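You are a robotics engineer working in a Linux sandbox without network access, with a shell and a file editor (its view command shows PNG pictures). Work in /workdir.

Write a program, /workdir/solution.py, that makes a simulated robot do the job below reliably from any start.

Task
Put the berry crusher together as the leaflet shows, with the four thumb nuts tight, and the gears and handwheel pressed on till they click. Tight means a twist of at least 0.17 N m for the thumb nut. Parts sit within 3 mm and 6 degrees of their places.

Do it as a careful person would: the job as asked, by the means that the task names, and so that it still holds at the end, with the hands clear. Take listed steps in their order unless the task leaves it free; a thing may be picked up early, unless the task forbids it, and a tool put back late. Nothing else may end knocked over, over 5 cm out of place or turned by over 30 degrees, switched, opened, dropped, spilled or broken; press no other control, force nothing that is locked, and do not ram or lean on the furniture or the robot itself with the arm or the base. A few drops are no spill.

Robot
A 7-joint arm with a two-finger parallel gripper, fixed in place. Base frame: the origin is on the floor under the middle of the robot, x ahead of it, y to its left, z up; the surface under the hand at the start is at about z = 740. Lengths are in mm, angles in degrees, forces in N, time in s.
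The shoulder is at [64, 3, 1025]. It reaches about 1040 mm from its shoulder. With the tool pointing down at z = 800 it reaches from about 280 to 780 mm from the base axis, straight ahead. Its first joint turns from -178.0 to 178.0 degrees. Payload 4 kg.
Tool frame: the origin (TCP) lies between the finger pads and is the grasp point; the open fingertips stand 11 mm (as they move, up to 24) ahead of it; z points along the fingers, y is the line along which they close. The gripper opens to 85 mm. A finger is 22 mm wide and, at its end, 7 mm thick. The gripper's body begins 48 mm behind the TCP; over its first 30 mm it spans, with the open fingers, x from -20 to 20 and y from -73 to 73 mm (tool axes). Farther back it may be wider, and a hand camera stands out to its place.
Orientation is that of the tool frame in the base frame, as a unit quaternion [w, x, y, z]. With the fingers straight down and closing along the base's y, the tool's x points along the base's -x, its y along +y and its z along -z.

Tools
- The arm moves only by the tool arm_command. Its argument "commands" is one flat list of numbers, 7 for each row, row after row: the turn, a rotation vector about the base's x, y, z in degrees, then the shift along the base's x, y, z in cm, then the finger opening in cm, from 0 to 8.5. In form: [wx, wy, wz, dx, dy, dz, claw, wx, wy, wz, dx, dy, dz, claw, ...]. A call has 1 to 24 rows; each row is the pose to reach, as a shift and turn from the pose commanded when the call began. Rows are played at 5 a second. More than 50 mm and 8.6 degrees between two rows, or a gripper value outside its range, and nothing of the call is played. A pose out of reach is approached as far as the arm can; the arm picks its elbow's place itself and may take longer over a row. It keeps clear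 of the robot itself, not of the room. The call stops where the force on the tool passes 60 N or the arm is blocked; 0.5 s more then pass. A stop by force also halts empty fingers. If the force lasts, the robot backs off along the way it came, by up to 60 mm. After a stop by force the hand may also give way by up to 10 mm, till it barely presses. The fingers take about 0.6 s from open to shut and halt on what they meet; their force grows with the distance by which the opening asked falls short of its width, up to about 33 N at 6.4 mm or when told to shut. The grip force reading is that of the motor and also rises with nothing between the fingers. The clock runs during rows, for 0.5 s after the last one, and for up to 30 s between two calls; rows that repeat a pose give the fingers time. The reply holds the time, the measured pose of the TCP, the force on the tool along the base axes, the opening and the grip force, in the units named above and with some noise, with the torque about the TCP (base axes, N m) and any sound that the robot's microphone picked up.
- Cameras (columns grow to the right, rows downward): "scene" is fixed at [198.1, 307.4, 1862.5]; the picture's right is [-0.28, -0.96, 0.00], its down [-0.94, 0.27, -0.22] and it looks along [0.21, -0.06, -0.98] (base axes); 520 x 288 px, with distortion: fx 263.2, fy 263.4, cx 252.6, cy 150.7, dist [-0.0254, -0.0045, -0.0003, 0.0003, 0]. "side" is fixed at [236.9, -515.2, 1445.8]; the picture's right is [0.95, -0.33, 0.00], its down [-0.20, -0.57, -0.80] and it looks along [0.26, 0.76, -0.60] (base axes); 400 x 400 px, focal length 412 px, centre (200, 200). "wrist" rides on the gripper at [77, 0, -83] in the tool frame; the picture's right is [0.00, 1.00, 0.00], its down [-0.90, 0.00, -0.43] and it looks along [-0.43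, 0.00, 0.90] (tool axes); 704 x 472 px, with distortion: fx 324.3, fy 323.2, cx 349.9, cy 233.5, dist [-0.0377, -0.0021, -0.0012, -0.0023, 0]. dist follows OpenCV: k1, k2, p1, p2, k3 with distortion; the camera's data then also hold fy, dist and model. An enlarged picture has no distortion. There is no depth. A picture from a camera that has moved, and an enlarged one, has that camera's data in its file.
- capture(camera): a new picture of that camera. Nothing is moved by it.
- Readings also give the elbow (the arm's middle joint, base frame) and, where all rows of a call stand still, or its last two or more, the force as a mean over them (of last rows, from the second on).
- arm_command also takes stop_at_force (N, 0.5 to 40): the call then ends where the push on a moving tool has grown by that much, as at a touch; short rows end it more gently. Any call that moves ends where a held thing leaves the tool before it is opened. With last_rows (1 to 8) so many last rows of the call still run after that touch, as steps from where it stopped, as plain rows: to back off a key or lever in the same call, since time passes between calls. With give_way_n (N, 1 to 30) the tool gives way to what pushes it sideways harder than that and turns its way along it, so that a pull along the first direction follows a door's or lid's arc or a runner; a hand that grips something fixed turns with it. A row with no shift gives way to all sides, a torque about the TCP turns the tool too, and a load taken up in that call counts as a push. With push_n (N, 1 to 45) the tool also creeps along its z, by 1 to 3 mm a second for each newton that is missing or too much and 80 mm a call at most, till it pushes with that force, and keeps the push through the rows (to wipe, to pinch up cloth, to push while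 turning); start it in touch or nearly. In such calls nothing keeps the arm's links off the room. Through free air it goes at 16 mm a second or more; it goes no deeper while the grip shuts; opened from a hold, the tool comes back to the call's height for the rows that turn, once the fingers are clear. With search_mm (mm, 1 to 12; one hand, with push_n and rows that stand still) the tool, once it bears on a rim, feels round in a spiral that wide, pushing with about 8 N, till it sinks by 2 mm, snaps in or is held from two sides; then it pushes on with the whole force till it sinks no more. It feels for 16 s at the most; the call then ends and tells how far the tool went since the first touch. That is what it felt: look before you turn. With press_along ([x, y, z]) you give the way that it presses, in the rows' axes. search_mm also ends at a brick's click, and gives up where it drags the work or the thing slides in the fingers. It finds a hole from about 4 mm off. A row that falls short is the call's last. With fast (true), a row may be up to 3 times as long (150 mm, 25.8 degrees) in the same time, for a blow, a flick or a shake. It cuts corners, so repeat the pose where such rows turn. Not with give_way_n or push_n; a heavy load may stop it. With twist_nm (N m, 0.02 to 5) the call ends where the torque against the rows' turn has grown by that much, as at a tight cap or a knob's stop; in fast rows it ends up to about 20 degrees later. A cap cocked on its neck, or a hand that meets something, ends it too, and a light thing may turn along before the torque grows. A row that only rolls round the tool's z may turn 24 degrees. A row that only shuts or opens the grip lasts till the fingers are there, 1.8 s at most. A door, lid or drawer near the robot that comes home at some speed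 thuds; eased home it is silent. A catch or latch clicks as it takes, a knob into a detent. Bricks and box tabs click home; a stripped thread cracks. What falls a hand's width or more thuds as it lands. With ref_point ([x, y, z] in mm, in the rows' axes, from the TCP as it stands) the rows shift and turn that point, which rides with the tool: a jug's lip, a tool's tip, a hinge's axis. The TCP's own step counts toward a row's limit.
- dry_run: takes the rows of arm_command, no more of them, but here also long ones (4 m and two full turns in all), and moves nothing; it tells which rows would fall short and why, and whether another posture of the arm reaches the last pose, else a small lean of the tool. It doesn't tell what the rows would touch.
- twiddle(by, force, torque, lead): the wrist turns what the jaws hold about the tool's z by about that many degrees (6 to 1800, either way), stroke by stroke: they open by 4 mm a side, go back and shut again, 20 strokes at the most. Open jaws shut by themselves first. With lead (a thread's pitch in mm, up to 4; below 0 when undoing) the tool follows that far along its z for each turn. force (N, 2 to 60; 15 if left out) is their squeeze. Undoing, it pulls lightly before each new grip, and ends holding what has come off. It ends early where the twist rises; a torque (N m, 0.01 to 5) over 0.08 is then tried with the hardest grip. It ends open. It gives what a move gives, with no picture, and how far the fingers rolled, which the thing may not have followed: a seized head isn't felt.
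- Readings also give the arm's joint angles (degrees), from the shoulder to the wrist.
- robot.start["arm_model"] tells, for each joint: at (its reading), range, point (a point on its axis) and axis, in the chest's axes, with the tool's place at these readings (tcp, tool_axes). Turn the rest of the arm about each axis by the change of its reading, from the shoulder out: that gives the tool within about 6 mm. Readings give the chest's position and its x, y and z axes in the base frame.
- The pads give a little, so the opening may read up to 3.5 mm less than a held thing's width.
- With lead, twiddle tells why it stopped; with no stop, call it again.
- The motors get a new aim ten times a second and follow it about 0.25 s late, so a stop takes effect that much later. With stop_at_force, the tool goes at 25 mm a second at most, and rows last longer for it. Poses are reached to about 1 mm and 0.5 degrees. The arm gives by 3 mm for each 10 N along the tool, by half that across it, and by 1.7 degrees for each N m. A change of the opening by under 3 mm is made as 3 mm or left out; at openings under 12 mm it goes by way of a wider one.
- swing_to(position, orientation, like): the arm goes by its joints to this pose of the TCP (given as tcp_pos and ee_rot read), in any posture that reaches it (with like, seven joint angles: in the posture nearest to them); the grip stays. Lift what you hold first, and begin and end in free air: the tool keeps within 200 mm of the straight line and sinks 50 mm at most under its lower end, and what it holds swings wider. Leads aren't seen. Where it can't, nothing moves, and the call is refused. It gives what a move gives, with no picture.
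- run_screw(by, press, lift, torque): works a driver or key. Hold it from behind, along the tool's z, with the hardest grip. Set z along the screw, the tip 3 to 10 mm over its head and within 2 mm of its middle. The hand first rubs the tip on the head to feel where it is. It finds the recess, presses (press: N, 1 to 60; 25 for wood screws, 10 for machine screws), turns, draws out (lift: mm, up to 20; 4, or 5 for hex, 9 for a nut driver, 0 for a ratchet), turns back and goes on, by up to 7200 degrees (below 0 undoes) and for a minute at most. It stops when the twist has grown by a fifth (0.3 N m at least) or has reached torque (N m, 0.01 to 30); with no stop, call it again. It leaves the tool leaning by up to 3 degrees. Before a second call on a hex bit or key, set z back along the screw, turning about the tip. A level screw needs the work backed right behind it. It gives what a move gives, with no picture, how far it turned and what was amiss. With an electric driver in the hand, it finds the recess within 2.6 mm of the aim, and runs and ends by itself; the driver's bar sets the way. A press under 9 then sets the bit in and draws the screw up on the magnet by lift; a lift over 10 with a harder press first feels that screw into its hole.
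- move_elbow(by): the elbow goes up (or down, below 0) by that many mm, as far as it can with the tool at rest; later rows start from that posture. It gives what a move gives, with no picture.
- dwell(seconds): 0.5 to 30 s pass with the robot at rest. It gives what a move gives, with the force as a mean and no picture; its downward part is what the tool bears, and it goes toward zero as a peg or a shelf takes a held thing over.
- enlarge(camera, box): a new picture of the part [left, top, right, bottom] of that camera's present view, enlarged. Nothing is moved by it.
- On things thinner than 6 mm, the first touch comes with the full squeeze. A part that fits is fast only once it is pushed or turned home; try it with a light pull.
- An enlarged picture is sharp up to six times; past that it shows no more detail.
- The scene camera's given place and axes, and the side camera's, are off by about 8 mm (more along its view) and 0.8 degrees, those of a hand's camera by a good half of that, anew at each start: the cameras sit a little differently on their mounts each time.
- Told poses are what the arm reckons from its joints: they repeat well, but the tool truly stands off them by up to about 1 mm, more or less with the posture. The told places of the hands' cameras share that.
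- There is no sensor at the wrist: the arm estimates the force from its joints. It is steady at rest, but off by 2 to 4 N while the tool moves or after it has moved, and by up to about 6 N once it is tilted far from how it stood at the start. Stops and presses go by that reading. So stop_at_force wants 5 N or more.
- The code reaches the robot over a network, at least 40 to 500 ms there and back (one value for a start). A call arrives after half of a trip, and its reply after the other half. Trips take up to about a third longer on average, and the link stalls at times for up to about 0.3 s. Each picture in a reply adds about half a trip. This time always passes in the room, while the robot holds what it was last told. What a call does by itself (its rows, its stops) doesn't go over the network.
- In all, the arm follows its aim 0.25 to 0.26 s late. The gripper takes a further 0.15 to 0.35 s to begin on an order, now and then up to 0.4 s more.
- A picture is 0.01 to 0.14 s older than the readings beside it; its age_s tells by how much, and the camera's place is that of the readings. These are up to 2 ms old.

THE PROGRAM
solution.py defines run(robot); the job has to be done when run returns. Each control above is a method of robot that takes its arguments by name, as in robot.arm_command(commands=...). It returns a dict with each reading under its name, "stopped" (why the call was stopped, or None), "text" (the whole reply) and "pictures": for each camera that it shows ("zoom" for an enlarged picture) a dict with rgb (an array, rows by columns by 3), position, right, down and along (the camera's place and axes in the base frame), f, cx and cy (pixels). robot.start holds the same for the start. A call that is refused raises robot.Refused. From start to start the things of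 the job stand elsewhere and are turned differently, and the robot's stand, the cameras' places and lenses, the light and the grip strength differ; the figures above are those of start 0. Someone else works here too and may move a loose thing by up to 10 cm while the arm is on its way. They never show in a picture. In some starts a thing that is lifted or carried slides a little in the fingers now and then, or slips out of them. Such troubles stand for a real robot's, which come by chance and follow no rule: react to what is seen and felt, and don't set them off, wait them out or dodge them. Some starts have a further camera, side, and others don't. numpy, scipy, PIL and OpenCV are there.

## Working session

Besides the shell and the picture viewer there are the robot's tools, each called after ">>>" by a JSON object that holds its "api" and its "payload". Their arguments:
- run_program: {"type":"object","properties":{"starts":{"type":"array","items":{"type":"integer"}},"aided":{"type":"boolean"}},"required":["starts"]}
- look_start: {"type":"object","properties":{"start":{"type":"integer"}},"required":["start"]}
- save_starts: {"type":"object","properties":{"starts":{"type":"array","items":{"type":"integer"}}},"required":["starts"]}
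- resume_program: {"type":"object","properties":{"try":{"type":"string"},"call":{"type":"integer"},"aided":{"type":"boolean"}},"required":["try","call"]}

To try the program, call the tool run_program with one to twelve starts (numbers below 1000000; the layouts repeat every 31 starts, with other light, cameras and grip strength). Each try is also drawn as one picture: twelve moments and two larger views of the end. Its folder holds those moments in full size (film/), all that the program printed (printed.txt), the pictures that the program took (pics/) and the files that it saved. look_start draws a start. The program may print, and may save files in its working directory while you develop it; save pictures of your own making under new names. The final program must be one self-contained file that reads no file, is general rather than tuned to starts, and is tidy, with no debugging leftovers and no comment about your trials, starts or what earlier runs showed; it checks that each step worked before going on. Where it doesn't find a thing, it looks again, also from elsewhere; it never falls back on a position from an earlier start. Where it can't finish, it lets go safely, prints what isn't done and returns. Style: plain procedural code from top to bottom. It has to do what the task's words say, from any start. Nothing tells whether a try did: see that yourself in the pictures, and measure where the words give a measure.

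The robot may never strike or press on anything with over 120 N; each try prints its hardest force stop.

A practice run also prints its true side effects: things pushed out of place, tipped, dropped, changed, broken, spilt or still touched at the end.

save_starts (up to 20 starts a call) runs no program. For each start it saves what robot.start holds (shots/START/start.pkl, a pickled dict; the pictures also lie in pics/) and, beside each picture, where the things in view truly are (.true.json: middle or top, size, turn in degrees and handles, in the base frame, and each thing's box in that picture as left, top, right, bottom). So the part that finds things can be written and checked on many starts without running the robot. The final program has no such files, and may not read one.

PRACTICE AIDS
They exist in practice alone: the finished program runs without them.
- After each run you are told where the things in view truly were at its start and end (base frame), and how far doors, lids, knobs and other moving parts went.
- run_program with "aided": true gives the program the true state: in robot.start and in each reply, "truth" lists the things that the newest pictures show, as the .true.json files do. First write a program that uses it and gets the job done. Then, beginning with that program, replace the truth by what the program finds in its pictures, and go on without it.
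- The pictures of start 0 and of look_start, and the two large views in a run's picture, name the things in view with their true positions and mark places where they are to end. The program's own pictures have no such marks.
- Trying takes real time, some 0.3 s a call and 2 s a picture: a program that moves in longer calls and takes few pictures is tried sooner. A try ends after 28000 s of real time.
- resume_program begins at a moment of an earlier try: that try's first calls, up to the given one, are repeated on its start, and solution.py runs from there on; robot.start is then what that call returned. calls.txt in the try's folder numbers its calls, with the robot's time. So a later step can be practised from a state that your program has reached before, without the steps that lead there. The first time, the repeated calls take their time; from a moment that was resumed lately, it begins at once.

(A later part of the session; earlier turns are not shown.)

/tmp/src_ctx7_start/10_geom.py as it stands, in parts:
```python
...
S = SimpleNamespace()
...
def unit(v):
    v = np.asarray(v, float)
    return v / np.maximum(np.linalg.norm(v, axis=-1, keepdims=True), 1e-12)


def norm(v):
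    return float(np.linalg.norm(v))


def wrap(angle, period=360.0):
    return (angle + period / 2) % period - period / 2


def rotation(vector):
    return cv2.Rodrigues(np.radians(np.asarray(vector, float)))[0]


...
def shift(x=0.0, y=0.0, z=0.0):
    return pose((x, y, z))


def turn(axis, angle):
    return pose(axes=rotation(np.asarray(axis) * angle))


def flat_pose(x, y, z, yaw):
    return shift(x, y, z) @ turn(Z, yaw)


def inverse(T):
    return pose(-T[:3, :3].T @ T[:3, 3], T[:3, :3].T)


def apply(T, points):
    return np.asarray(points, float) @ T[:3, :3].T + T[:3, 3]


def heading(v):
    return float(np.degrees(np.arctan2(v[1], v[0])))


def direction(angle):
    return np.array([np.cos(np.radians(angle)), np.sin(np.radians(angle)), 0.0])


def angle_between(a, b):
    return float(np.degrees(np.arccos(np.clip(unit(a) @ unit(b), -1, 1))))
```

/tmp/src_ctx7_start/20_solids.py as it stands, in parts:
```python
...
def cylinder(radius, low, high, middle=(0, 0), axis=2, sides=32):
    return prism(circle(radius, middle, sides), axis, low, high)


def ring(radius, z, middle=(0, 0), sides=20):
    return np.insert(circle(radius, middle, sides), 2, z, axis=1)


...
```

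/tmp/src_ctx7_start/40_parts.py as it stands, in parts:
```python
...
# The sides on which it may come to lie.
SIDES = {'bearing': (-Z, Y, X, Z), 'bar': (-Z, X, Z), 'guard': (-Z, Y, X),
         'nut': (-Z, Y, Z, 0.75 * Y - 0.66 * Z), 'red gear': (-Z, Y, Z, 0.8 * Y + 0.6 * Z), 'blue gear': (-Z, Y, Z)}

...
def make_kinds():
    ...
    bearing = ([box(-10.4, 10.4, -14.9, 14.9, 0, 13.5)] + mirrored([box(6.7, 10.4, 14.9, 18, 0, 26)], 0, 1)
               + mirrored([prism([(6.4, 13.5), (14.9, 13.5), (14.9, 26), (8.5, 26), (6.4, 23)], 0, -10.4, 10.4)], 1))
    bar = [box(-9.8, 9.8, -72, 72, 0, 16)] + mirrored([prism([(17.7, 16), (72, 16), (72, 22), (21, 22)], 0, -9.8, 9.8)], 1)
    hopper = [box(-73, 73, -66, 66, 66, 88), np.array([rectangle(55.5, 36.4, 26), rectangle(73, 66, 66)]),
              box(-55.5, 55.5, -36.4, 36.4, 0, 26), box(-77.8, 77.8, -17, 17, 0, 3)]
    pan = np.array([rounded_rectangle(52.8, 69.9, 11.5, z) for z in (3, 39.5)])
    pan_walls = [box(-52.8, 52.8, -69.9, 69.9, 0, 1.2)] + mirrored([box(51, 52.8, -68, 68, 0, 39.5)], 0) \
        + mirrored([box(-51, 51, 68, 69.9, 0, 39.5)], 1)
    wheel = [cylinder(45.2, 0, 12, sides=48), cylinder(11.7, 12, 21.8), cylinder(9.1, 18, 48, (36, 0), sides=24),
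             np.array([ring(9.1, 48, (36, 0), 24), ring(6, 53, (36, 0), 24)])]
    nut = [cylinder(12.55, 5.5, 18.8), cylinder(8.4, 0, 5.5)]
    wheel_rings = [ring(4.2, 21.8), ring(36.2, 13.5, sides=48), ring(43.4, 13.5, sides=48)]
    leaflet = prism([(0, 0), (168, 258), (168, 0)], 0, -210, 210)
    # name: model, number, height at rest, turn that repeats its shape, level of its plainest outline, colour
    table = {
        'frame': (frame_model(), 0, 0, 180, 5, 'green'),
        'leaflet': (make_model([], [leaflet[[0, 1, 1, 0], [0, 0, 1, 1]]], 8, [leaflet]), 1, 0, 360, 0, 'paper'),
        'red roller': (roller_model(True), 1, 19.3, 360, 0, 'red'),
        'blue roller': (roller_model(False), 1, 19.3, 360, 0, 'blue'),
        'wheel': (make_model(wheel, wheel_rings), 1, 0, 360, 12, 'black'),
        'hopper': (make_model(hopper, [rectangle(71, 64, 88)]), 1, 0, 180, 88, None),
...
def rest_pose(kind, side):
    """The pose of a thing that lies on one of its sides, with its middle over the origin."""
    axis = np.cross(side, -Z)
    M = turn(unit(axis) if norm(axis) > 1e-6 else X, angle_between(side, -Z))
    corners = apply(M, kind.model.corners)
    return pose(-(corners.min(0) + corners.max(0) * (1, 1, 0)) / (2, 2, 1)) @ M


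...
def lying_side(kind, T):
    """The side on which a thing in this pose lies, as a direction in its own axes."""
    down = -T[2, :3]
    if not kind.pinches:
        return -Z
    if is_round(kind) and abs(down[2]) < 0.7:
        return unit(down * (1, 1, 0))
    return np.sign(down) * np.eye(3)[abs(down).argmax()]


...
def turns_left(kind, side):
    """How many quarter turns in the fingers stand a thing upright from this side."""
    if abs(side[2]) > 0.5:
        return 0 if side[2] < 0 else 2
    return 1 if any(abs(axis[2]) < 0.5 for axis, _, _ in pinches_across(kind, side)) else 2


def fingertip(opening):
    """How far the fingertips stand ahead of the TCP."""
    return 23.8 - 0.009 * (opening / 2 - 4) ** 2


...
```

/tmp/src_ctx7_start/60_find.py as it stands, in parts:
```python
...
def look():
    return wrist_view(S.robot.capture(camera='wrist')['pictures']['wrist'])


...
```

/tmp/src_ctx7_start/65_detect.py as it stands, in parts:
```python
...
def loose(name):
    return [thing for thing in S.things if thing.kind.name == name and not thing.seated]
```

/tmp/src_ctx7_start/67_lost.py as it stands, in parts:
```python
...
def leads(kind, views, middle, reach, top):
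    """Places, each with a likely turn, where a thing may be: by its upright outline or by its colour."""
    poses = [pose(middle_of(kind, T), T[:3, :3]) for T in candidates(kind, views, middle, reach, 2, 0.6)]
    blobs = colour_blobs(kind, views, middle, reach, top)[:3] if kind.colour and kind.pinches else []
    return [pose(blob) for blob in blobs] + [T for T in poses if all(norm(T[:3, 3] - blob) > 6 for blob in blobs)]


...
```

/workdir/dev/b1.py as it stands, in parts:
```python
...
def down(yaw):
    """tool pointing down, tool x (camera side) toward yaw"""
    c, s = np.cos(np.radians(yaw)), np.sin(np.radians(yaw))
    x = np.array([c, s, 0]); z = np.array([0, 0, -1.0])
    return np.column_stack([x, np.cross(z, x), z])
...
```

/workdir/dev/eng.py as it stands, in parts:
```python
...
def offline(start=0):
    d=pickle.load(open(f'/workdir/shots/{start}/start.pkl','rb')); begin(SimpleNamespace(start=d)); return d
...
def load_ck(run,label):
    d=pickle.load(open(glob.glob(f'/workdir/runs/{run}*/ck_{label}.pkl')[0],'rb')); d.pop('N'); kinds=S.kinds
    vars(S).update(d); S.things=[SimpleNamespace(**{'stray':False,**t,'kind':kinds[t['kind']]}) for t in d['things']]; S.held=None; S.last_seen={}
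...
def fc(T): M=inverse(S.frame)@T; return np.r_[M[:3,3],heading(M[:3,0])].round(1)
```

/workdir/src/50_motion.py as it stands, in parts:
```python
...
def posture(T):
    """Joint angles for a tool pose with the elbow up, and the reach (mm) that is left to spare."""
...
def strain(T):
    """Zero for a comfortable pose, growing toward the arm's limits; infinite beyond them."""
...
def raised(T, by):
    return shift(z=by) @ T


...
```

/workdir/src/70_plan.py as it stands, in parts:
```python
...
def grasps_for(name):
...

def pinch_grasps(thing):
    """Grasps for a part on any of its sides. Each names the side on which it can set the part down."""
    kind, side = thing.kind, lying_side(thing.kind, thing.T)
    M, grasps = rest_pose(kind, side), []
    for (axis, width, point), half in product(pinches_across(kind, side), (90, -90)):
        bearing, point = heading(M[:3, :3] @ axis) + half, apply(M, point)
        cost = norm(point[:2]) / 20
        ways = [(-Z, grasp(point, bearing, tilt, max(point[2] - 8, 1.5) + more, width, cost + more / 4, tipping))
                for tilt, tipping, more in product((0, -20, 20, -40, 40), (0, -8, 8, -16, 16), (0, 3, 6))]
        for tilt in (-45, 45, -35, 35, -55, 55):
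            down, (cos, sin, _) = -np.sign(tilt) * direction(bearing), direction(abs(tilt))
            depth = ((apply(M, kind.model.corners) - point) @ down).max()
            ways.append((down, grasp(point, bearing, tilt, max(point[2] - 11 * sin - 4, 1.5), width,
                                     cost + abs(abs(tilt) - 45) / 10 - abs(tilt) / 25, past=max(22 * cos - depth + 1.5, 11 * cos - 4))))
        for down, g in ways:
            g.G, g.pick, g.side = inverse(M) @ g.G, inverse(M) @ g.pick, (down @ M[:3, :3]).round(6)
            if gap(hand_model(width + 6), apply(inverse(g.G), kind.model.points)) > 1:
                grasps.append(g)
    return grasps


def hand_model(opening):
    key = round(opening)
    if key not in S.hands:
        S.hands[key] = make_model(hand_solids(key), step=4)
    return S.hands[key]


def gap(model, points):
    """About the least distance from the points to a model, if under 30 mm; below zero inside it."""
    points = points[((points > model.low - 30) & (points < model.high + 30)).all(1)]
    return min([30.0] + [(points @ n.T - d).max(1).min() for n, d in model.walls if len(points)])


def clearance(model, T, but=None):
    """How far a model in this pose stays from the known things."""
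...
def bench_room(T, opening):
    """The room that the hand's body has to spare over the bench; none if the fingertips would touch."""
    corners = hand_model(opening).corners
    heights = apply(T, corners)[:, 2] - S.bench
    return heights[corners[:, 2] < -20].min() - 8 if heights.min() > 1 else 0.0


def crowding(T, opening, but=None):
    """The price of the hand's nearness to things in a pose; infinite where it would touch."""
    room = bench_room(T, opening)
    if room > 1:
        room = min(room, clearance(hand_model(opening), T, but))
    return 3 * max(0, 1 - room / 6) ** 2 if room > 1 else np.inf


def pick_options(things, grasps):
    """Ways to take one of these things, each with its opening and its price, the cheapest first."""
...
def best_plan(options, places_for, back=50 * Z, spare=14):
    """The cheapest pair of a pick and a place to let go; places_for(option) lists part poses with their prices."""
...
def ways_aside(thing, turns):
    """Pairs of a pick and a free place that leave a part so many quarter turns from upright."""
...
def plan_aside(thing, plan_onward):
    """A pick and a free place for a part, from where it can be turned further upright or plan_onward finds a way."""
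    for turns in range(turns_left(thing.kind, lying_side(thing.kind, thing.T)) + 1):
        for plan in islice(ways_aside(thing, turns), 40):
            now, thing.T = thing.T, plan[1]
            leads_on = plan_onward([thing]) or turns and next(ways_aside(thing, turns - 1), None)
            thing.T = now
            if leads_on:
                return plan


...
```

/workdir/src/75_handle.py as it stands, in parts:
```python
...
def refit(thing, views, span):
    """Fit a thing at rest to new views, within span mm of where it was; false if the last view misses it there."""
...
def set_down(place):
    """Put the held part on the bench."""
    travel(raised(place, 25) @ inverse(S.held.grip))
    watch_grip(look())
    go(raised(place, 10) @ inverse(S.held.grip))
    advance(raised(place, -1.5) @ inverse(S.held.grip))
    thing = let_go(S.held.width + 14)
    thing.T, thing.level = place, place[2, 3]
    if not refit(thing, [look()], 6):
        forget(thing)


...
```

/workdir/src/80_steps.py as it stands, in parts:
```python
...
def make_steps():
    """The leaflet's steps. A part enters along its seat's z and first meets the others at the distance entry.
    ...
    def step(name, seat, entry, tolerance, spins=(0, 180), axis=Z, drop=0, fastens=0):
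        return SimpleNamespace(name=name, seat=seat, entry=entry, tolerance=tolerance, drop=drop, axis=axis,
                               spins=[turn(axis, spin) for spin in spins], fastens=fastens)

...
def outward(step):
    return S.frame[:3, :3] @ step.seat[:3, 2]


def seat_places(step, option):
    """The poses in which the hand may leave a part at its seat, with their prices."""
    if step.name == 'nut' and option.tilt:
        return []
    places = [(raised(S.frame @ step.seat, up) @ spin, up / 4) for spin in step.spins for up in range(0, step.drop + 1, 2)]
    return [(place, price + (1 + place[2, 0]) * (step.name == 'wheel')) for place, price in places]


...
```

View /tmp/a.png

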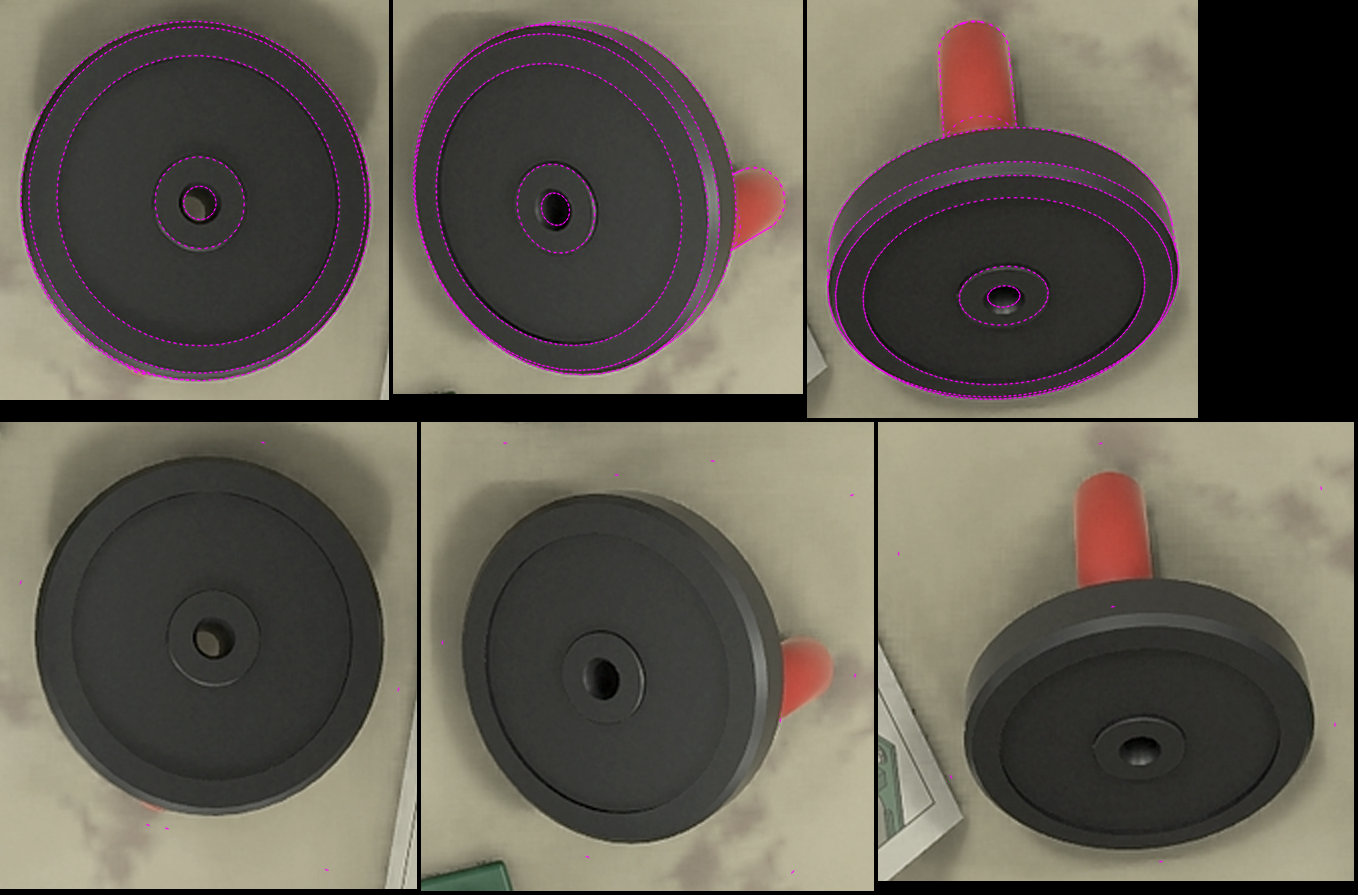

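```bash
cd /workdir && python3 - <<'E'
def sub(f,a,b):
    s=open(f).read(); assert s.count(a)==1,(f,a,s.count(a)); open(f,'w').write(s.replace(a,b))
f='src/40_parts.py'
sub(f,'''    wheel = [cylinder(45.2, 0, 12, sides=48), cylinder(11.7, 12, 21.8), cylinder(9.1, 18, 48, (36, 0), sides=24),
             np.array([ring(9.1, 48, (36, 0), 24), ring(6, 53, (36, 0), 24)])]
''','''    wheel = [np.array([ring(43.3, 0, sides=48), ring(45.2, 2, sides=48)]), cylinder(45.2, 2, 12, sides=48), cylinder(11.7, 12, 21.8),
             cylinder(9.1, 18, 48, (36, 0), sides=24), np.array([ring(9.1, 48, (36, 0), 24), ring(6, 53, (36, 0), 24)])]
''')
sub(f,'''    wheel_rings = [ring(4.2, 21.8), ring(36.2, 13.5, sides=48), ring(43.4, 13.5, sides=48)]
''','''    wheel_rings = [ring(4.2, 21.8), ring(4.2, 0), ring(11.6, 0)] + [ring(r, z, sides=48) for r, z in ((36.2, 0), (36.2, 13.5), (43.4, 13.5))]
''')
sub(f,'''SIDES = {'bearing': (-Z, Y, X, Z), 'bar': (-Z, X, Z), 'guard': (-Z, Y, X),
''','''SIDES = {'bearing': (-Z, Y, X, Z), 'bar': (-Z, X, Z), 'guard': (-Z, Y, X), 'wheel': (-Z, X, 0.88 * Z - 0.475 * X),
''')
sub(f,'''    if not kind.pinches:
        return -Z
    if is_round''','''    if not kind.pinches:
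        return down if len(kind.sides) > 1 and down[2] > -0.9 else -Z
    if is_round''')
f='src/70_plan.py'
sub(f,'''def pinch_grasps(thing):
    """Grasps for a part on any of its sides. Each names the side on which it can set the part down."""
    kind, side = thing.kind, lying_side(thing.kind, thing.T)
''','''def fallen_wheel_grasps():
    """Grasps on the wheel's handle and rim. They set it down as it lay, or so tilted that it tips onto its back."""
    _, on_rim, on_handle = SIDES['wheel']
    holds = [(shift(36, 0, 27 + rise / 3) @ turn(Z, about) @ turn(Y, rise - 90), 7, 17.8, on_handle, abs(about) / 40)
             for rise, about in product((0, 10, 20, 30, 40), (0, -20, 20, -40, 40, -60, 60))]
    holds += [(turn(Z, about) @ shift(45.2, 0, 6.7) @ turn(Y, -90) @ turn(Z, 90), 16, 13.4, on_rim, 1) for about in range(45, 316, 15)]
    grasps = []
    for (H, depth, width, side, cost), flip in product(holds, (0, 180)):
        G, rise = H @ turn(Z, flip) @ shift(z=depth - fingertip(width)), angle_between(H[:3, 2], -Z) - 90
        ways = [(rotation(H[:3, 0 if side is on_rim else 1] * 0) @ (unit(H[:3, 2] * (1, 1, 0)) * direction(tilt)[1] - Z * direction(tilt)[0]), tilt / 15)
                for tilt in (rise + 32, rise + 40, rise + 48) if tilt < 59]
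        grasps += [SimpleNamespace(G=G, pick=G, width=width, tilt=90, side=down, cost=cost + price) for down, price in ways + [(side, 0)]]
    return grasps


def pinch_grasps(thing):
    """Grasps for a part on any of its sides. Each names the side on which it can set the part down."""
    kind, side = thing.kind, lying_side(thing.kind, thing.T)
    if kind.name == 'wheel':
        return fallen_wheel_grasps()
''')
sub(f,'''        ways = [(rotation(H[:3, 0 if side is on_rim else 1] * 0) @ (unit(H[:3, 2] * (1, 1, 0)) * direction(tilt)[1] - Z * direction(tilt)[0]), tilt / 15)
                for tilt in (rise + 32, rise + 40, rise + 48) if tilt < 59]
''','''        ways = [(rotation(unit(np.cross(H[:3, 2], Z)) * tilt) @ -Z, tilt / 15) for tilt in (rise + 32, rise + 40, rise + 48) if tilt < 59]
''')
sub(f,'''    for turns in range(turns_left(thing.kind, lying_side(thing.kind, thing.T)) + 1):
        for plan in islice(ways_aside(thing, turns), 40):
            now, thing.T = thing.T, plan[1]
            leads_on = plan_onward([thing]) or turns and next(ways_aside(thing, turns - 1), None)
            thing.T = now
            if leads_on:
                return plan
''','''    kind, now = thing.kind, thing.T
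    for turns in range(turns_left(kind, lying_side(kind, now)) + 1):
        for option, place in islice(ways_aside(thing, turns), 40):
            thing.T = place if turns else place @ inverse(rest_pose(kind, option.side)) @ rest_pose(kind, -Z)
            leads_on = plan_onward([thing]) or any(next(ways_aside(thing, fewer), None) for fewer in range(turns))
            thing.T = now
            if leads_on:
                return option, place
''')
f='src/75_handle.py'
sub(f,'''    if not refit(thing, [look()], 6):
''','''    if 0.3 < place[2, 2] < 0.99 or not refit(thing, [look()], 6):
''')
sub(f,'''    """Put the held part on the bench."""''','''    """Put the held part on the bench. One that tips from there onto its base has to be found anew."""''')
f='src/67_lost.py'
sub(f,'''if kind.colour and kind.pinches else []''','''if kind.colour and len(kind.sides) > 1 else []''')
E
cat > dev/p5.py <<'E'
# offline: plan the way from fallen wheel poses to the seat
exec(open('dev/eng.py').read())
offline(0); run=sys.argv[1]; rng=np.random.default_rng(int(sys.argv[2]))
steps=make_steps(); step=steps[17]; name='wheel'
for trial in range(int(sys.argv[3])):
    side=SIDES['wheel'][2 if trial%4 else 1]
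    load_ck(run,'s17'); S.shunned=[]; thing=loose(name)[0]; kind=thing.kind
    for _ in range(200):
        p=apply(S.frame,(rng.uniform(100,330),rng.uniform(-200,150),0)); T=flat_pose(*p,rng.uniform(0,360))@rest_pose(kind,side)
        if 330<norm(p[:2]-S.shoulder[:2])<750 and clearance(kind.model,T,thing)>2: break
    thing.T=T; grasps=grasps_for(name); t=time.time(); out=[]; c0=clearance(kind.model,T,thing)
    def plan_onward(things): return best_plan(pick_options(things, grasps), lambda option: seat_places(step, option), outward(step) * (step.entry + 32),5)
    for n in range(5):
        plan=plan_onward([thing])
        if plan: out.append(f'direct tilt {plan[0].tilt} lean {angle_between((thing.T@plan[0].pick)[:3,2],-Z):.0f}'); break
        a=plan_aside(thing,plan_onward)
        if not a: out.append('NONE'); break
        o,place=a; out.append(f'[w{o.width} c{o.cost:.1f} side{o.side.round(1)} lean {angle_between((thing.T@o.pick)[:3,2],-Z):.0f}>{angle_between((place@o.G)[:3,2],-Z):.0f} {fc(place)[:2]}]')
        thing.T=place if o.side[2]>-.5 else place @ inverse(rest_pose(kind, o.side)) @ rest_pose(kind, -Z)
    print(side,fc(T)[:2],'r',round(norm(p[:2]-S.shoulder[:2])),'dir',round(wrap(heading(T[:3,2])-heading(p-S.shoulder))),'clr',round(c0),round(time.time()-t),'s',*out,flush=True)
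E
python3 - <<'E'
exec(open('/workdir/dev/eng.py').read())
offline(0)
gs=fallen_wheel_grasps(); print(len(gs)); pts=S.kinds['wheel'].model
for g in gs:
    d=min(gap(hand_model(g.width+16), apply(inverse(g.G), pts.points)), gap(pts, apply(g.G,hand_model(g.width+16).points)))
    d2=min(gap(hand_model(g.width+1), apply(inverse(g.G), pts.points)), gap(pts, apply(g.G,hand_model(g.width+1).points)))
    if d<2 or d2<0: print('touch',g.width,g.G[:3,2],round(d,1),round(d2,1))
for g in gs[:8]+gs[-5:]: print(g.G[:3,2],g.side,round(angle_between(g.side,g.G[:3,2])),g.cost)
E
(timeout 550 python3 dev/p5.py 022_start43 1 10 > /tmp/p5a.txt 2>&1 & timeout 550 python3 dev/p5.py 022_start36 2 10 > /tmp/p5b.txt 2>&1; wait); cat /tmp/p5a.txt /tmp/p5b.txt
```

```text
320
touch 17.8 [-0.49  0.85  0.17] 0.4 -0.5
touch 17.8 [-0.49  0.85  0.17] 0.4 -0.5
touch 17.8 [-0.49  0.85  0.17] 0.4 -0.5
touch 17.8 [-0.49  0.85  0.17] 0.4 -0.5
touch 17.8 [-0.49  0.85  0.17] 0.4 -0.5
touch 17.8 [-0.49  0.85  0.17] 0.4 -0.5
touch 17.8 [-0.49  0.85  0.17] 0.4 -0.5
touch 17.8 [-0.49  0.85  0.17] 0.4 -0.5
touch 17.8 [-0.49 -0.85  0.17] 0.4 -0.5
touch 17.8 [-0.49 -0.85  0.17] 0.4 -0.5
touch 17.8 [-0.49 -0.85  0.17] 0.4 -0.5
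touch 17.8 [-0.49 -0.85  0.17] 0.4 -0.5
touch 17.8 [-0.49 -0.85  0.17] 0.4 -0.5
touch 17.8 [-0.49 -0.85  0.17] 0.4 -0.5
touch 17.8 [-0.49 -0.85  0.17] 0.4 -0.5
touch 17.8 [-0.49 -0.85  0.17] 0.4 -0.5
touch 17.8 [-0.47  0.81  0.34] -3.4 -4.6
touch 17.8 [-0.47  0.81  0.34] -3.4 -4.6
touch 17.8 [-0.47  0.81  0.34] -3.4 -4.6
touch 17.8 [-0.47  0.81  0.34] -3.4 -4.6
touch 17.8 [-0.47 -0.81  0.34] -3.4 -4.6
touch 17.8 [-0.47 -0.81  0.34] -3.4 -4.6
touch 17.8 [-0.47 -0.81  0.34] -3.4 -4.6
touch 17.8 [-0.47 -0.81  0.34] -3.4 -4.6
touch 17.8 [-0.66  0.56  0.5 ] 0.0 -1.0
touch 17.8 [-0.66  0.56  0.5 ] 0.0 -1.0
touch 17.8 [-0.66 -0.56  0.5 ] 0.0 -1.0
touch 17.8 [-0.66 -0.56  0.5 ] 0.0 -1.0
touch 17.8 [-0.43  0.75  0.5 ] -6.6 -7.5
touch 17.8 [-0.43  0.75  0.5 ] -6.6 -7.5
touch 17.8 [-0.43 -0.75  0.5 ] -6.6 -7.5
touch 17.8 [-0.43 -0.75  0.5 ] -6.6 -7.5
touch 17.8 [-0.72  0.26  0.64] 0.9 -0.5
touch 17.8 [-0.72  0.26  0.64] 0.9 -0.5
touch 17.8 [-0.72 -0.26  0.64] 0.9 -0.5
touch 17.8 [-0.72 -0.26  0.64] 0.9 -0.5
touch 17.8 [-0.59  0.49  0.64] -4.3 -4.5
touch 17.8 [-0.59  0.49  0.64] -4.3 -4.5
touch 17.8 [-0.59 -0.49  0.64] -4.3 -4.5
touch 17.8 [-0.59 -0.49  0.64] -4.3 -4.5
touch 17.8 [-0.38  0.66  0.64] -10.2 -10.6
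touch 17.8 [-0.38  0.66  0.64] -10.2 -10.6
touch 17.8 [-0.38 -0.66  0.64] -10.2 -10.6
touch 17.8 [-0.38 -0.66  0.64] -10.2 -10.6
[-1.  0.  0.] [-0.53  0.   -0.85] 58 2.133333333333334
[-1.  0.  0.] [-0.64  0.   -0.77] 50 2.6666666666666674
[-1.  0.  0.] [-0.74  0.   -0.67] 42 3.200000000000001
[-1.  0.  0.] [-0.47  0.    0.88] 62 0.0
[-1.  0.  0.] [-0.53  0.   -0.85] 58 2.133333333333334
[-1.  0.  0.] [-0.64  0.   -0.77] 50 2.6666666666666674
[-1.  0.  0.] [-0.74  0.   -0.67] 42 3.200000000000001
[-1.  0.  0.] [-0.47  0.    0.88] 62 0.0
[-0.71  0.71  0.  ] [1. 0. 0.] 135 1
[-0.71  0.71  0.  ] [-0.37  0.37 -0.85] 58 3.133333333333334
[-0.71  0.71  0.  ] [-0.45  0.45 -0.77] 50 3.6666666666666674
[-0.71  0.71  0.  ] [-0.53  0.53 -0.67] 42 4.200000000000001
[-0.71  0.71  0.  ] [1. 0. 0.] 135 1
[1. 0. 0.] [221.  106.4] r 704 dir 27 clr 30 2 s [w13.4 c3.1 side[ 0.5 -0.3 -0.8] lean 30>58 [236.8 -79.4]] direct tilt -22 lean 22
[-0.47  0.    0.88] [306.9 -94.4] r 557 dir -34 clr 30 0 s [w17.8 c4.5 side[-0.6 -0.5 -0.6] lean 50>58 [ 285.5 -106.9]] direct tilt -22 lean 22
[-0.47  0.    0.88] [285.  -67.3] r 568 dir 7 clr 30 0 s NONE
[-0.47  0.    0.88] [165.2  81.1] r 637 dir -97 clr 20 1 s [w17.8 c2.8 side[-0.7  0.  -0.7] lean 52>58 [233.3 -73.3]] direct tilt -22 lean 22
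[1. 0. 0.] [ 230.4 -148.3] r 440 dir 132 clr 30 0 s direct tilt -30 lean 60
[-0.47  0.    0.88] [ 155.2 -116.5] r 454 dir 68 clr 7 2 s NONE
[-0.47  0.    0.88] [173.8 -22.9] r 533 dir 149 clr 18 2 s NONE
[-0.47  0.    0.88] [315.3  43.4] r 678 dir 1 clr 30 0 s NONE
[1. 0. 0.] [ 141.8 -158.7] r 429 dir -29 clr 30 0 s direct tilt -46 lean 46
[-0.47  0.    0.88] [ 218.6 -171.3] r 443 dir 33 clr 30 1 s [w17.8 c4.0 side[-0.7  0.3 -0.6] lean 44>58 [ 265.6 -106.9]] direct tilt -22 lean 22
[1. 0. 0.] [135.6 -85.6] r 471 dir -88 clr 26 0 s direct tilt -30 lean 60
[-0.47  0.    0.88] [ 133.7 -173.7] r 386 dir -100 clr 30 1 s [w17.8 c2.8 side[-0.7  0.  -0.7] lean 52>58 [214.5 -91.2]] direct tilt -22 lean 22
[-0.47  0.    0.88] [249.4   8.5] r 594 dir -143 clr 30 1 s [w17.8 c2.8 side[-0.7  0.  -0.7] lean 52>58 [233.3 -73.3]] direct tilt -22 lean 22
[-0.47  0.    0.88] [188.2  30.8] r 606 dir -51 clr 30 0 s [w17.8 c3.8 side[-0.5 -0.4 -0.7] lean 59>58 [232.  -74.2]] direct tilt 22 lean 22
[1. 0. 0.] [ 216.1 -139.3] r 449 dir 109 clr 30 1 s direct tilt -38 lean 58
[-0.47  0.    0.88] [ 261.1 -150.7] r 464 dir -149 clr 30 1 s [w17.8 c3.8 side[-0.5  0.4 -0.7] lean 59>58 [ 285.3 -130.4]] direct tilt 22 lean 22
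[-0.47  0.    0.88] [283.7  23.2] r 640 dir -48 clr 30 0 s [w17.8 c4.5 side[-0.6 -0.5 -0.6] lean 50>58 [225.5 -66.8]] direct tilt -22 lean 22
[-0.47  0.    0.88] [230.6   6.7] r 589 dir 110 clr 30 2 s NONE
[1. 0. 0.] [202.7 138.7] r 679 dir -164 clr 3 0 s direct tilt 38 lean 58
[-0.47  0.    0.88] [295.6 -36.5] r 594 dir 57 clr 30 1 s [w17.8 c4.0 side[-0.7  0.3 -0.6] lean 44>58 [265.6 -86.9]] direct tilt -22 lean 22
```

```bash
cd /workdir && python3 - <<'E'
exec(open('/workdir/dev/eng.py').read())
offline(0); kind=S.kinds['wheel']; pts=kind.model
M=raised(rest_pose(kind,SIDES['wheel'][2]),S.bench)
for rise in (0,10,20,30,40,50):
  for about in (0,20,40,60):
    row=[]
    for zg in (26,30,34,38,42,46):
        G=shift(36,0,zg)@turn(Z,about)@turn(Y,rise-90)@shift(z=6-fingertip(17.8))
        d=min(min(gap(hand_model(w), apply(inverse(G), pts.points)), gap(pts, apply(G,hand_model(w).points))) for w in (21,28))
        tip=min(apply(M@G,hand_model(w).corners)[:,2].min() for w in (18,28))-S.bench
        row.append(f'{zg}:{d:5.1f}/{tip:4.1f}/{min(bench_room(M@G@turn(Z,f),28) for f in (0,)):3.0f}/{bench_room(M@G@turn(Z,180),28):3.0f}')
    print(rise,about,'lean',round(angle_between((M@G)[:3,2],-Z)),*row)
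E
```

```text
0 0 lean 62 26:  1.4/-3.9/  0/ 16 30:  1.4/-7.5/  0/ 13 34:  1.4/-11.0/  0/  9 38:  1.4/-14.5/  0/  6 42:  1.4/-18.0/  0/  0 46:  1.4/-21.5/  0/  0
0 20 lean 63 26:  1.4/-10.7/  0/ 10 30:  1.4/-14.2/  0/  7 34:  1.4/-17.7/  0/  3 38:  1.4/-21.2/  0/  0 42:  1.4/-24.8/  0/  0 46:  1.4/-28.3/  0/  0
0 40 lean 69 26:  1.4/-24.0/  0/ -0 30:  1.4/-27.5/  0/ -4 34:  1.4/-31.1/  0/  0 38:  1.4/-34.6/  0/  0 42:  1.4/-38.1/  0/  0 46:  1.4/-41.6/  0/  0
0 60 lean 76 26:  1.4/-42.0/  0/  0 30:  1.4/-45.5/  0/  0 34:  1.4/-49.0/  0/  0 38:  1.4/-52.5/  0/  0 42:  1.4/-56.0/  0/  0 46:  1.4/-59.6/  0/  0
10 0 lean 52 26:  0.4/14.3/ 11/ 28 30:  1.4/10.7/  8/ 25 34:  1.4/ 7.2/  4/ 21 38:  1.4/ 3.7/  1/ 18 42:  1.4/ 0.2/  0/  0 46:  1.4/-3.3/  0/  0
10 20 lean 54 26: -0.3/11.4/  4/ 20 30:  1.4/ 7.9/  1/ 16 34:  1.4/ 4.4/ -3/ 13 38:  1.4/ 0.9/  0/  0 42:  1.4/-2.7/  0/  0 46:  1.4/-6.2/  0/  0
10 40 lean 59 26: -1.3/-0.2/  0/ 10 30:  1.4/-3.7/  0/  6 34:  1.4/-7.2/  0/  3 38:  1.4/-10.8/  0/  0 42:  1.4/-14.3/  0/  0 46:  1.4/-17.8/  0/  0
10 60 lean 67 26: -2.4/-18.0/  0/ -0 30:  0.5/-21.5/  0/ -4 34:  0.5/-25.1/  0/  0 38:  1.4/-28.6/  0/  0 42:  1.4/-32.1/  0/  0 46:  1.4/-35.6/  0/  0
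20 0 lean 42 26: -1.1/14.8/ 35/ 36 30:  1.4/11.3/ 31/ 32 34:  1.4/ 7.8/ 28/ 29 38:  1.4/ 4.3/ 24/ 25 42:  1.4/ 0.7/ 21/ 22 46:  1.4/-2.8/  0/  0
20 20 lean 44 26: -2.3/12.0/ 27/ 27 30:  1.3/ 8.5/ 24/ 24 34:  1.4/ 5.0/ 20/ 20 38:  1.4/ 1.4/ 17/ 17 42:  1.4/-2.1/  0/  0 46:  1.4/-5.6/  0/  0
20 40 lean 50 26: -3.3/ 9.1/ 14/ 17 30: -0.8/ 5.6/ 11/ 14 34:  1.4/ 2.1/  7/ 10 38:  1.4/-1.4/  0/  0 42:  1.4/-4.9/  0/  0 46:  1.4/-8.5/  0/  0
20 60 lean 58 26: -4.3/ 3.9/ -4/  7 30: -3.0/ 0.4/  0/  3 34: -3.6/-3.1/  0/  0 38: -3.0/-6.6/  0/  0 42: -0.9/-10.2/  0/  0 46:  1.4/-13.7/  0/  0
30 0 lean 32 26: -2.5/15.7/ 42/ 42 30:  0.6/12.2/ 39/ 39 34:  1.4/ 8.7/ 35/ 35 38:  1.4/ 5.2/ 32/ 32 42:  1.4/ 1.7/ 28/ 28 46:  1.4/-1.9/  0/  0
30 20 lean 34 26: -3.3/12.9/ 34/ 34 30: -1.5/ 9.4/ 30/ 30 34:  1.4/ 5.9/ 27/ 27 38:  1.4/ 2.4/ 23/ 23 42:  1.4/-1.2/  0/  0 46:  1.4/-4.7/  0/  0
30 40 lean 41 26: -5.0/ 9.9/ 24/ 24 30: -3.3/ 6.4/ 20/ 20 34: -0.9/ 2.9/ 17/ 17 38: -0.1/-0.7/  0/  0 42: -0.1/-4.2/  0/  0 46:  1.3/-7.7/  0/  0
30 60 lean 50 26: -5.0/ 7.6/ 13/ 13 30: -6.1/ 4.1/ 10/ 10 34: -6.2/ 0.5/  0/  0 38: -6.6/-3.0/  0/  0 42: -6.6/-6.5/  0/  0 46: -3.5/-10.0/  0/  0
40 0 lean 22 26: -3.4/17.0/ 48/ 48 30: -1.9/13.5/ 45/ 45 34:  0.7/ 9.9/ 41/ 41 38:  1.4/ 6.4/ 38/ 38 42:  1.2/ 2.9/ 34/ 34 46:  1.4/-0.6/  0/  0
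40 20 lean 25 26: -4.4/14.2/ 40/ 40 30: -2.9/10.6/ 36/ 36 34: -1.4/ 7.1/ 33/ 33 38:  0.3/ 3.6/ 29/ 29 42:  0.4/ 0.1/  0/  0 46:  0.4/-3.4/  0/  0
40 40 lean 32 26: -4.4/11.0/ 30/ 30 30: -5.0/ 7.4/ 26/ 26 34: -3.8/ 3.9/ 23/ 23 38: -3.7/ 0.4/  0/  0 42: -4.9/-3.1/  0/  0 46: -4.1/-6.6/  0/  0
40 60 lean 42 26: -4.9/ 8.4/ 20/ 20 30: -7.3/ 4.9/ 16/ 16 34: -9.7/ 1.3/ 13/ 13 38:-10.1/-2.2/  0/  0 42:-10.4/-5.7/  0/  0 46:-10.4/-9.2/  0/  0
50 0 lean 12 26: -5.0/18.5/ 54/ 54 30: -3.5/15.0/ 50/ 50 34: -2.4/11.5/ 47/ 47 38: -0.7/ 8.0/ 43/ 43 42: -1.2/ 4.4/ 40/ 40 46: -1.2/ 0.9/ 36/ 36
50 20 lean 16 26: -5.0/15.7/ 45/ 45 30: -3.9/12.2/ 42/ 42 34: -2.9/ 8.6/ 38/ 38 38: -3.5/ 5.1/ 35/ 35 42: -4.4/ 1.6/ 31/ 31 46: -4.0/-1.9/  0/  0
50 40 lean 25 26: -5.0/12.3/ 35/ 35 30: -4.6/ 8.8/ 32/ 32 34: -4.9/ 5.3/ 28/ 28 38: -7.7/ 1.7/ 25/ 25 42: -7.9/-1.8/  0/  0 46: -8.2/-5.3/  0/  0
50 60 lean 34 26: -5.0/ 9.5/ 26/ 26 30: -7.7/ 6.0/ 22/ 22 34:-10.7/ 2.4/ 19/ 19 38:-12.8/-1.1/  0/  0 42:-14.1/-4.6/  0/  0 46:-14.0/-8.1/  0/  0
```

```bash
cd /workdir && python3 - <<'E'
def sub(f,a,b):
    s=open(f).read(); assert s.count(a)==1,(f,a,s.count(a)); open(f,'w').write(s.replace(a,b))
f='src/70_plan.py'
sub(f,'''    holds = [(shift(36, 0, 27 + rise / 3) @ turn(Z, about) @ turn(Y, rise - 90), 7, 17.8, on_handle, abs(about) / 40)
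             for rise, about in product((0, 10, 20, 30, 40), (0, -20, 20, -40, 40, -60, 60))]
''','''    holds = [(shift(36, 0, 28.5 + rise / 4) @ turn(Z, about) @ turn(Y, rise - 90), 6, 17.8, on_handle, abs(about) / 20)
             for rise in (10, 17, 24, 32, 40) for about in range(-30, 31, 10) if abs(about) <= 54 - rise]
''')
E
(timeout 550 python3 dev/p5.py 022_start43 1 20 > /tmp/p5a.txt 2>&1 & timeout 550 python3 dev/p5.py 022_start36 2 20 > /tmp/p5b.txt 2>&1; wait); cat /tmp/p5a.txt /tmp/p5b.txt | grep -v "^\[1" | cut -c20-230
```

```text
 [306.9 -94.4] r 557 dir -34 clr 30 0 s [w17.8 c5.2 side[-0.7 -0.4 -0.6] lean 43>58 [ 285.9 -106. ]] direct tilt -22 lean 22
 [285.  -67.3] r 568 dir 7 clr 30 0 s NONE
 [165.2  81.1] r 637 dir -97 clr 20 1 s [w17.8 c2.8 side[-0.7  0.  -0.7] lean 52>58 [233.3 -73.3]] direct tilt -22 lean 22
 [ 155.2 -116.5] r 454 dir 68 clr 7 4 s NONE
 [173.8 -22.9] r 533 dir 149 clr 18 3 s NONE
 [315.3  43.4] r 678 dir 1 clr 30 0 s NONE
 [ 218.6 -171.3] r 443 dir 33 clr 30 1 s [w17.8 c4.2 side[-0.8  0.1 -0.6] lean 38>58 [ 275.  -112.4]] direct tilt -22 lean 22
 [290.   17.7] r 623 dir 135 clr 30 3 s [w17.8 c4.2 side[-0.8  0.1 -0.6] lean 38>58 [230.5 -75.5]] direct tilt -22 lean 22
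 [ 247.9 -111.5] r 495 dir 110 clr 30 3 s [w17.8 c4.2 side[-0.8  0.1 -0.6] lean 38>58 [250.5 -95.5]] direct tilt -22 lean 22
 [138.3  75.8] r 636 dir 36 clr 7 0 s NONE
 [ 291.7 -138.1] r 501 dir 102 clr 30 3 s [w17.8 c3.7 side[-0.8  0.  -0.6] lean 38>58 [ 306.1 -126.1]] direct tilt -22 lean 22
 [ 155.7 -172.9] r 395 dir 109 clr 30 2 s [w17.8 c2.8 side[-0.7  0.  -0.7] lean 52>58 [234.5 -91.2]] direct tilt -22 lean 22
 [ 164.6 -209.2] r 381 dir 38 clr 30 2 s [w17.8 c4.2 side[-0.8 -0.1 -0.6] lean 38>58 [245.4 -86.9]] direct tilt -22 lean 22
 [255.7  99. ] r 686 dir -98 clr 30 1 s [w17.8 c3.3 side[-0.7 -0.1 -0.7] lean 52>58 [232.  -74.2]] direct tilt -22 lean 22
 [160.2  18.8] r 579 dir 83 clr 3 5 s NONE
 [ 133.7 -173.7] r 386 dir -100 clr 30 1 s [w17.8 c2.8 side[-0.7  0.  -0.7] lean 52>58 [214.5 -91.2]] direct tilt -22 lean 22
 [249.4   8.5] r 594 dir -143 clr 30 1 s [w17.8 c2.8 side[-0.7  0.  -0.7] lean 52>58 [233.3 -73.3]] direct tilt -22 lean 22
 [188.2  30.8] r 606 dir -51 clr 30 0 s [w17.8 c5.2 side[-0.7 -0.4 -0.6] lean 43>58 [235.6 -71.5]] direct tilt -22 lean 22
 [ 261.1 -150.7] r 464 dir -149 clr 30 1 s [w17.8 c3.3 side[-0.7  0.1 -0.7] lean 52>58 [ 294.2 -132. ]] direct tilt -22 lean 22
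 [283.7  23.2] r 640 dir -48 clr 30 0 s [w17.8 c5.2 side[-0.7 -0.4 -0.6] lean 43>58 [235.6 -71.5]] direct tilt -22 lean 22
 [230.6   6.7] r 589 dir 110 clr 30 5 s NONE
 [295.6 -36.5] r 594 dir 57 clr 30 1 s [w17.8 c4.7 side[-0.8  0.3 -0.6] lean 40>58 [265.4 -86.7]] direct tilt -22 lean 22
 [171.6  -7.1] r 550 dir -125 clr 15 1 s [w17.8 c2.8 side[-0.7  0.  -0.7] lean 52>58 [233.3 -73.3]] direct tilt -22 lean 22
 [ 128.7 -197. ] r 373 dir 52 clr 30 4 s NONE
 [ 137.9 -148.3] r 425 dir 16 clr 23 3 s [w17.8 c0.5 side[-0.5  0.   0.9] lean 22>22 [201.6 -81.6]] [w17.8 c2.8 side[-0.7  0.  -0.7] lean 52>58 [233.3 -73.3]] direct tilt -22 lean 22
 [ 137.3 -196.1] r 368 dir 100 clr 30 2 s [w17.8 c2.8 side[-0.7  0.  -0.7] lean 52>58 [234.5 -91.2]] direct tilt -22 lean 22
 [253.6 -19.1] r 572 dir 141 clr 30 2 s [w17.8 c5.2 side[-0.7  0.4 -0.6] lean 43>58 [224.4 -71.5]] direct tilt 22 lean 22
 [264.4   4.5] r 595 dir 179 clr 30 1 s [w17.8 c3.7 side[-0.8  0.  -0.6] lean 38>58 [231.4 -75.3]] direct tilt -22 lean 22
 [ 295.2 -150.6] r 485 dir -163 clr 30 1 s [w17.8 c4.3 side[-0.7  0.3 -0.7] lean 47>58 [ 305.7 -127. ]] direct tilt -22 lean 22
 [314.7 -39.8] r 599 dir -74 clr 30 1 s [w17.8 c3.8 side[-0.7 -0.1 -0.7] lean 45>58 [265.8 -87. ]] direct tilt -22 lean 22
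```

```bash
cd /workdir && cat > /tmp/dbg.py <<'E'
exec(open('/workdir/dev/eng.py').read())
offline(0); steps=make_steps(); step=steps[17]
for run,xy,d in (('022_start43',(285,-67),7),('022_start43',(155,-116),68),('022_start43',(174,-23),149),('022_start36',(230.6,6.7),110),('022_start36',(128.7,-197),52)):
    load_ck(run,'s17'); S.shunned=[]; thing=loose('wheel')[0]; kind=thing.kind
    p=apply(S.frame,(*xy,0)); M=rest_pose(kind,SIDES['wheel'][2])
    thing.T=flat_pose(*p,d+heading(p-S.shoulder)-heading(M[:3,2]))@M
    print('==',run,xy,d,[(t.kind.name,fc(t.T)[:2]) for t in S.things if not t.seated and t is not thing])
    for g in fallen_wheel_grasps():
        if g.width>15 and g.side[2]>0 and abs(g.G[1,2])<0.2:
            T=thing.T@g.G
            print(g.G[:3,2],'q',posture(T)[0].round(),'strain',[round(strain(P),1) for P in (T,T@shift(z=-70),raised(T,50))],'crowd',[round(crowding(T@shift(z=-b),24,thing),1) for b in (0,20,45,70)]) if abs(g.G[1,2])<0.01 else 0
    for turns in (0,2): print(turns,len(list(islice(ways_aside(thing,turns),40))))
E
python3 /tmp/dbg.py
```

```text
== 022_start43 (285, -67) 7 [('leaflet', array([351.5, 179.3])), ('hopper', array([-392.9,   57.3])), ('rack', array([-356.2, -121.4]))]
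[-0.98  0.    0.17] q [ 13.  94.   0.   0.   5. 137.   7.] strain [inf, inf, inf] crowd [0, 0, 0, 0]
[-0.98  0.    0.17] q [  13.   94.    0.    0.    5.  137. -173.] strain [inf, inf, inf] crowd [0, 0, 0, 0]
[-0.96  0.    0.29] q [ 13.  92.   0.   0.   5. 132.   6.] strain [inf, inf, inf] crowd [0, 0, 0, 0]
[-0.96  0.    0.29] q [  13.   92.    0.    0.    5.  132. -174.] strain [inf, inf, inf] crowd [0, 0, 0, 0]
[-0.91  0.    0.41] q [ 13.  91.   0.   0.   4. 127.   6.] strain [inf, inf, inf] crowd [0, 0, 0, 0]
[-0.91  0.    0.41] q [  13.   91.    0.    0.    4.  127. -174.] strain [inf, inf, inf] crowd [0, 0, 0, 0]
[-0.85  0.    0.53] q [ 13.  89.   0.   0.   3. 121.   6.] strain [inf, inf, inf] crowd [0, 0, 0, 0]
[-0.85  0.    0.53] q [  13.   89.    0.    0.    3.  121. -174.] strain [inf, inf, inf] crowd [0, 0, 0, 0]
[-0.77  0.    0.64] q [12. 76.  0. 27.  2. 99.  5.] strain [1.0, inf, 1.7] crowd [0, 0, 0, 0]
[-0.77  0.    0.64] q [  12.   76.    0.   27.    2.   99. -175.] strain [inf, inf, inf] crowd [0, 0, 0, 0]
0 0
2 0
== 022_start43 (155, -116) 68 [('leaflet', array([351.5, 179.3])), ('hopper', array([-392.9,   57.3])), ('rack', array([-356.2, -121.4]))]
[-0.98  0.    0.17] q [47. 68.  0. 65. 32. 90. 29.] strain [0.0, 0.1, 0.0] crowd [inf, inf, inf, inf]
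[-0.98  0.    0.17] q [  47.   68.    0.   65.   32.   90. -151.] strain [0.3, 0.2, 0.2] crowd [inf, inf, inf, inf]
[-0.96  0.    0.29] q [45. 64.  0. 71. 29. 82. 30.] strain [0.0, 0.0, 0.0] crowd [inf, inf, inf, inf]
[-0.96  0.    0.29] q [  45.   64.    0.   71.   29.   82. -150.] strain [0.2, 0.1, 0.1] crowd [inf, inf, inf, inf]
[-0.91  0.    0.41] q [43. 59.  0. 76. 27. 75. 32.] strain [0.0, 0.0, 0.0] crowd [inf, inf, inf, inf]
[-0.91  0.    0.41] q [  43.   59.    0.   76.   27.   75. -148.] strain [0.2, 0.0, 0.1] crowd [inf, inf, inf, inf]
[-0.85  0.    0.53] q [40. 54.  0. 83. 24. 66. 34.] strain [0.0, 0.0, 0.0] crowd [inf, inf, inf, inf]
[-0.85  0.    0.53] q [  40.   54.    0.   83.   24.   66. -146.] strain [0.0, 0.0, 0.0] crowd [inf, inf, inf, inf]
[-0.77  0.    0.64] q [37. 50.  0. 89. 20. 57. 38.] strain [0.0, 0.0, 0.0] crowd [inf, inf, inf, inf]
[-0.77  0.    0.64] q [  37.   50.    0.   89.   20.   57. -142.] strain [0.0, 0.0, 0.0] crowd [inf, inf, inf, inf]
0 0
2 0
== 022_start43 (174, -23) 149 [('leaflet', array([351.5, 179.3])), ('hopper', array([-392.9,   57.3])), ('rack', array([-356.2, -121.4]))]
[-0.98  0.    0.17] q [ 50.  53.   0. 128. 123.  52.  -1.] strain [0.0, 0.2, 0.0] crowd [inf, inf, inf, inf]
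[-0.98  0.    0.17] q [ 50.  53.   0. 128. 123.  52. 179.] strain [inf, inf, inf] crowd [inf, inf, inf, inf]
[-0.96  0.    0.29] q [ 47.  48.   0. 126. 121.  42.   7.] strain [0.0, 0.0, 3.7] crowd [inf, inf, inf, inf]
[-0.96  0.    0.29] q [  47.   48.    0.  126.  121.   42. -173.] strain [inf, 1.1, 2.9] crowd [inf, inf, inf, inf]
[-0.91  0.    0.41] q [  43.   44.    0.  123.  -66.  -31. -161.] strain [3.4, 2.8, 2.5] crowd [inf, inf, inf, inf]
[-0.91  0.    0.41] q [ 43.  44.   0. 123. -66. -31.  19.] strain [2.6, 2.5, 2.4] crowd [inf, inf, inf, inf]
[-0.85  0.    0.53] q [  39.   42.    0.  118.  -85.  -21. -138.] strain [2.1, 0.0, 0.0] crowd [inf, inf, inf, inf]
[-0.85  0.    0.53] q [ 39.  42.   0. 118. -85. -21.  42.] strain [2.1, 0.0, 0.0] crowd [inf, inf, inf, inf]
[-0.77  0.    0.64] q [ 34.  41.   0. 113.  56.  17.  85.] strain [0.1, 0.0, 0.0] crowd [inf, inf, inf, inf]
[-0.77  0.    0.64] q [ 34.  41.   0. 113.  56.  17. -95.] strain [0.1, 0.0, 0.0] crowd [inf, inf, inf, inf]
0 0
2 0
== 022_start36 (230.6, 6.7) 110 [('leaflet', array([227.9, 138.2])), ('hopper', array([-403.6,   40.2])), ('rack', array([-268.2, -132.7]))]
[-0.98  0.    0.17] q [48. 63.  0. 80. 59. 65. 41.] strain [0.0, 0.0, 0.0] crowd [inf, inf, inf, inf]
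[-0.98  0.    0.17] q [  48.   63.    0.   80.   59.   65. -139.] strain [0.0, 0.0, 0.0] crowd [inf, inf, inf, inf]
[-0.96  0.    0.29] q [46. 59.  0. 81. 54. 60. 47.] strain [0.0, 0.0, 0.0] crowd [inf, inf, inf, inf]
[-0.96  0.    0.29] q [  46.   59.    0.   81.   54.   60. -133.] strain [0.0, 0.0, 0.0] crowd [inf, inf, inf, inf]
[-0.91  0.    0.41] q [43. 57.  0. 82. 48. 55. 53.] strain [0.0, 0.0, 0.0] crowd [inf, inf, inf, inf]
[-0.91  0.    0.41] q [  43.   57.    0.   82.   48.   55. -127.] strain [0.0, 0.0, 0.0] crowd [inf, inf, inf, inf]
[-0.85  0.    0.53] q [39. 54.  0. 82. 40. 51. 63.] strain [0.0, 0.0, 0.0] crowd [inf, inf, inf, np.float64(0.1)]
[-0.85  0.    0.53] q [  39.   54.    0.   82.   40.   51. -117.] strain [0.0, 0.0, 0.0] crowd [inf, inf, inf, np.float64(0.3)]
[-0.77  0.    0.64] q [35. 53.  0. 82. 30. 48. 74.] strain [0.0, 0.0, 0.0] crowd [inf, inf, inf, 0]
[-0.77  0.    0.64] q [  35.   53.    0.   82.   30.   48. -106.] strain [0.0, 0.0, 0.0] crowd [inf, inf, 0, 0]
0 0
2 0
== 022_start36 (128.7, -197) 52 [('leaflet', array([227.9, 138.2])), ('hopper', array([-403.6,   40.2])), ('rack', array([-268.2, -132.7]))]
[-0.98  0.    0.17] q [43. 65.  0. 73. 22. 90. 19.] strain [0.0, 0.1, 0.0] crowd [inf, inf, inf, inf]
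[-0.98  0.    0.17] q [  43.   65.    0.   73.   22.   90. -161.] strain [0.8, 0.8, 0.7] crowd [inf, inf, inf, inf]
[-0.96  0.    0.29] q [41. 60.  0. 80. 21. 81. 19.] strain [0.0, 0.0, 0.0] crowd [inf, inf, inf, inf]
[-0.96  0.    0.29] q [  41.   60.    0.   80.   21.   81. -161.] strain [0.8, 0.7, 0.7] crowd [inf, inf, inf, inf]
[-0.91  0.    0.41] q [40. 55.  0. 86. 20. 73. 20.] strain [0.0, 0.0, 0.0] crowd [inf, inf, inf, inf]
[-0.91  0.    0.41] q [  40.   55.    0.   86.   20.   73. -160.] strain [0.7, 0.6, 0.6] crowd [inf, inf, inf, inf]
[-0.85  0.    0.53] q [38. 50.  0. 93. 18. 63. 22.] strain [0.0, 0.0, 0.0] crowd [inf, inf, inf, 0]
[-0.85  0.    0.53] q [  38.   50.    0.   93.   18.   63. -158.] strain [0.6, 0.5, 0.5] crowd [inf, inf, inf, np.float64(0.6)]
[-0.77  0.    0.64] q [ 35.  46.   0. 100.  16.  53.  25.] strain [0.0, 0.0, 0.0] crowd [inf, inf, inf, 0]
[-0.77  0.    0.64] q [  35.   46.    0.  100.   16.   53. -155.] strain [0.5, 0.4, 0.4] crowd [inf, inf, inf, 0]
0 0
2 40
```

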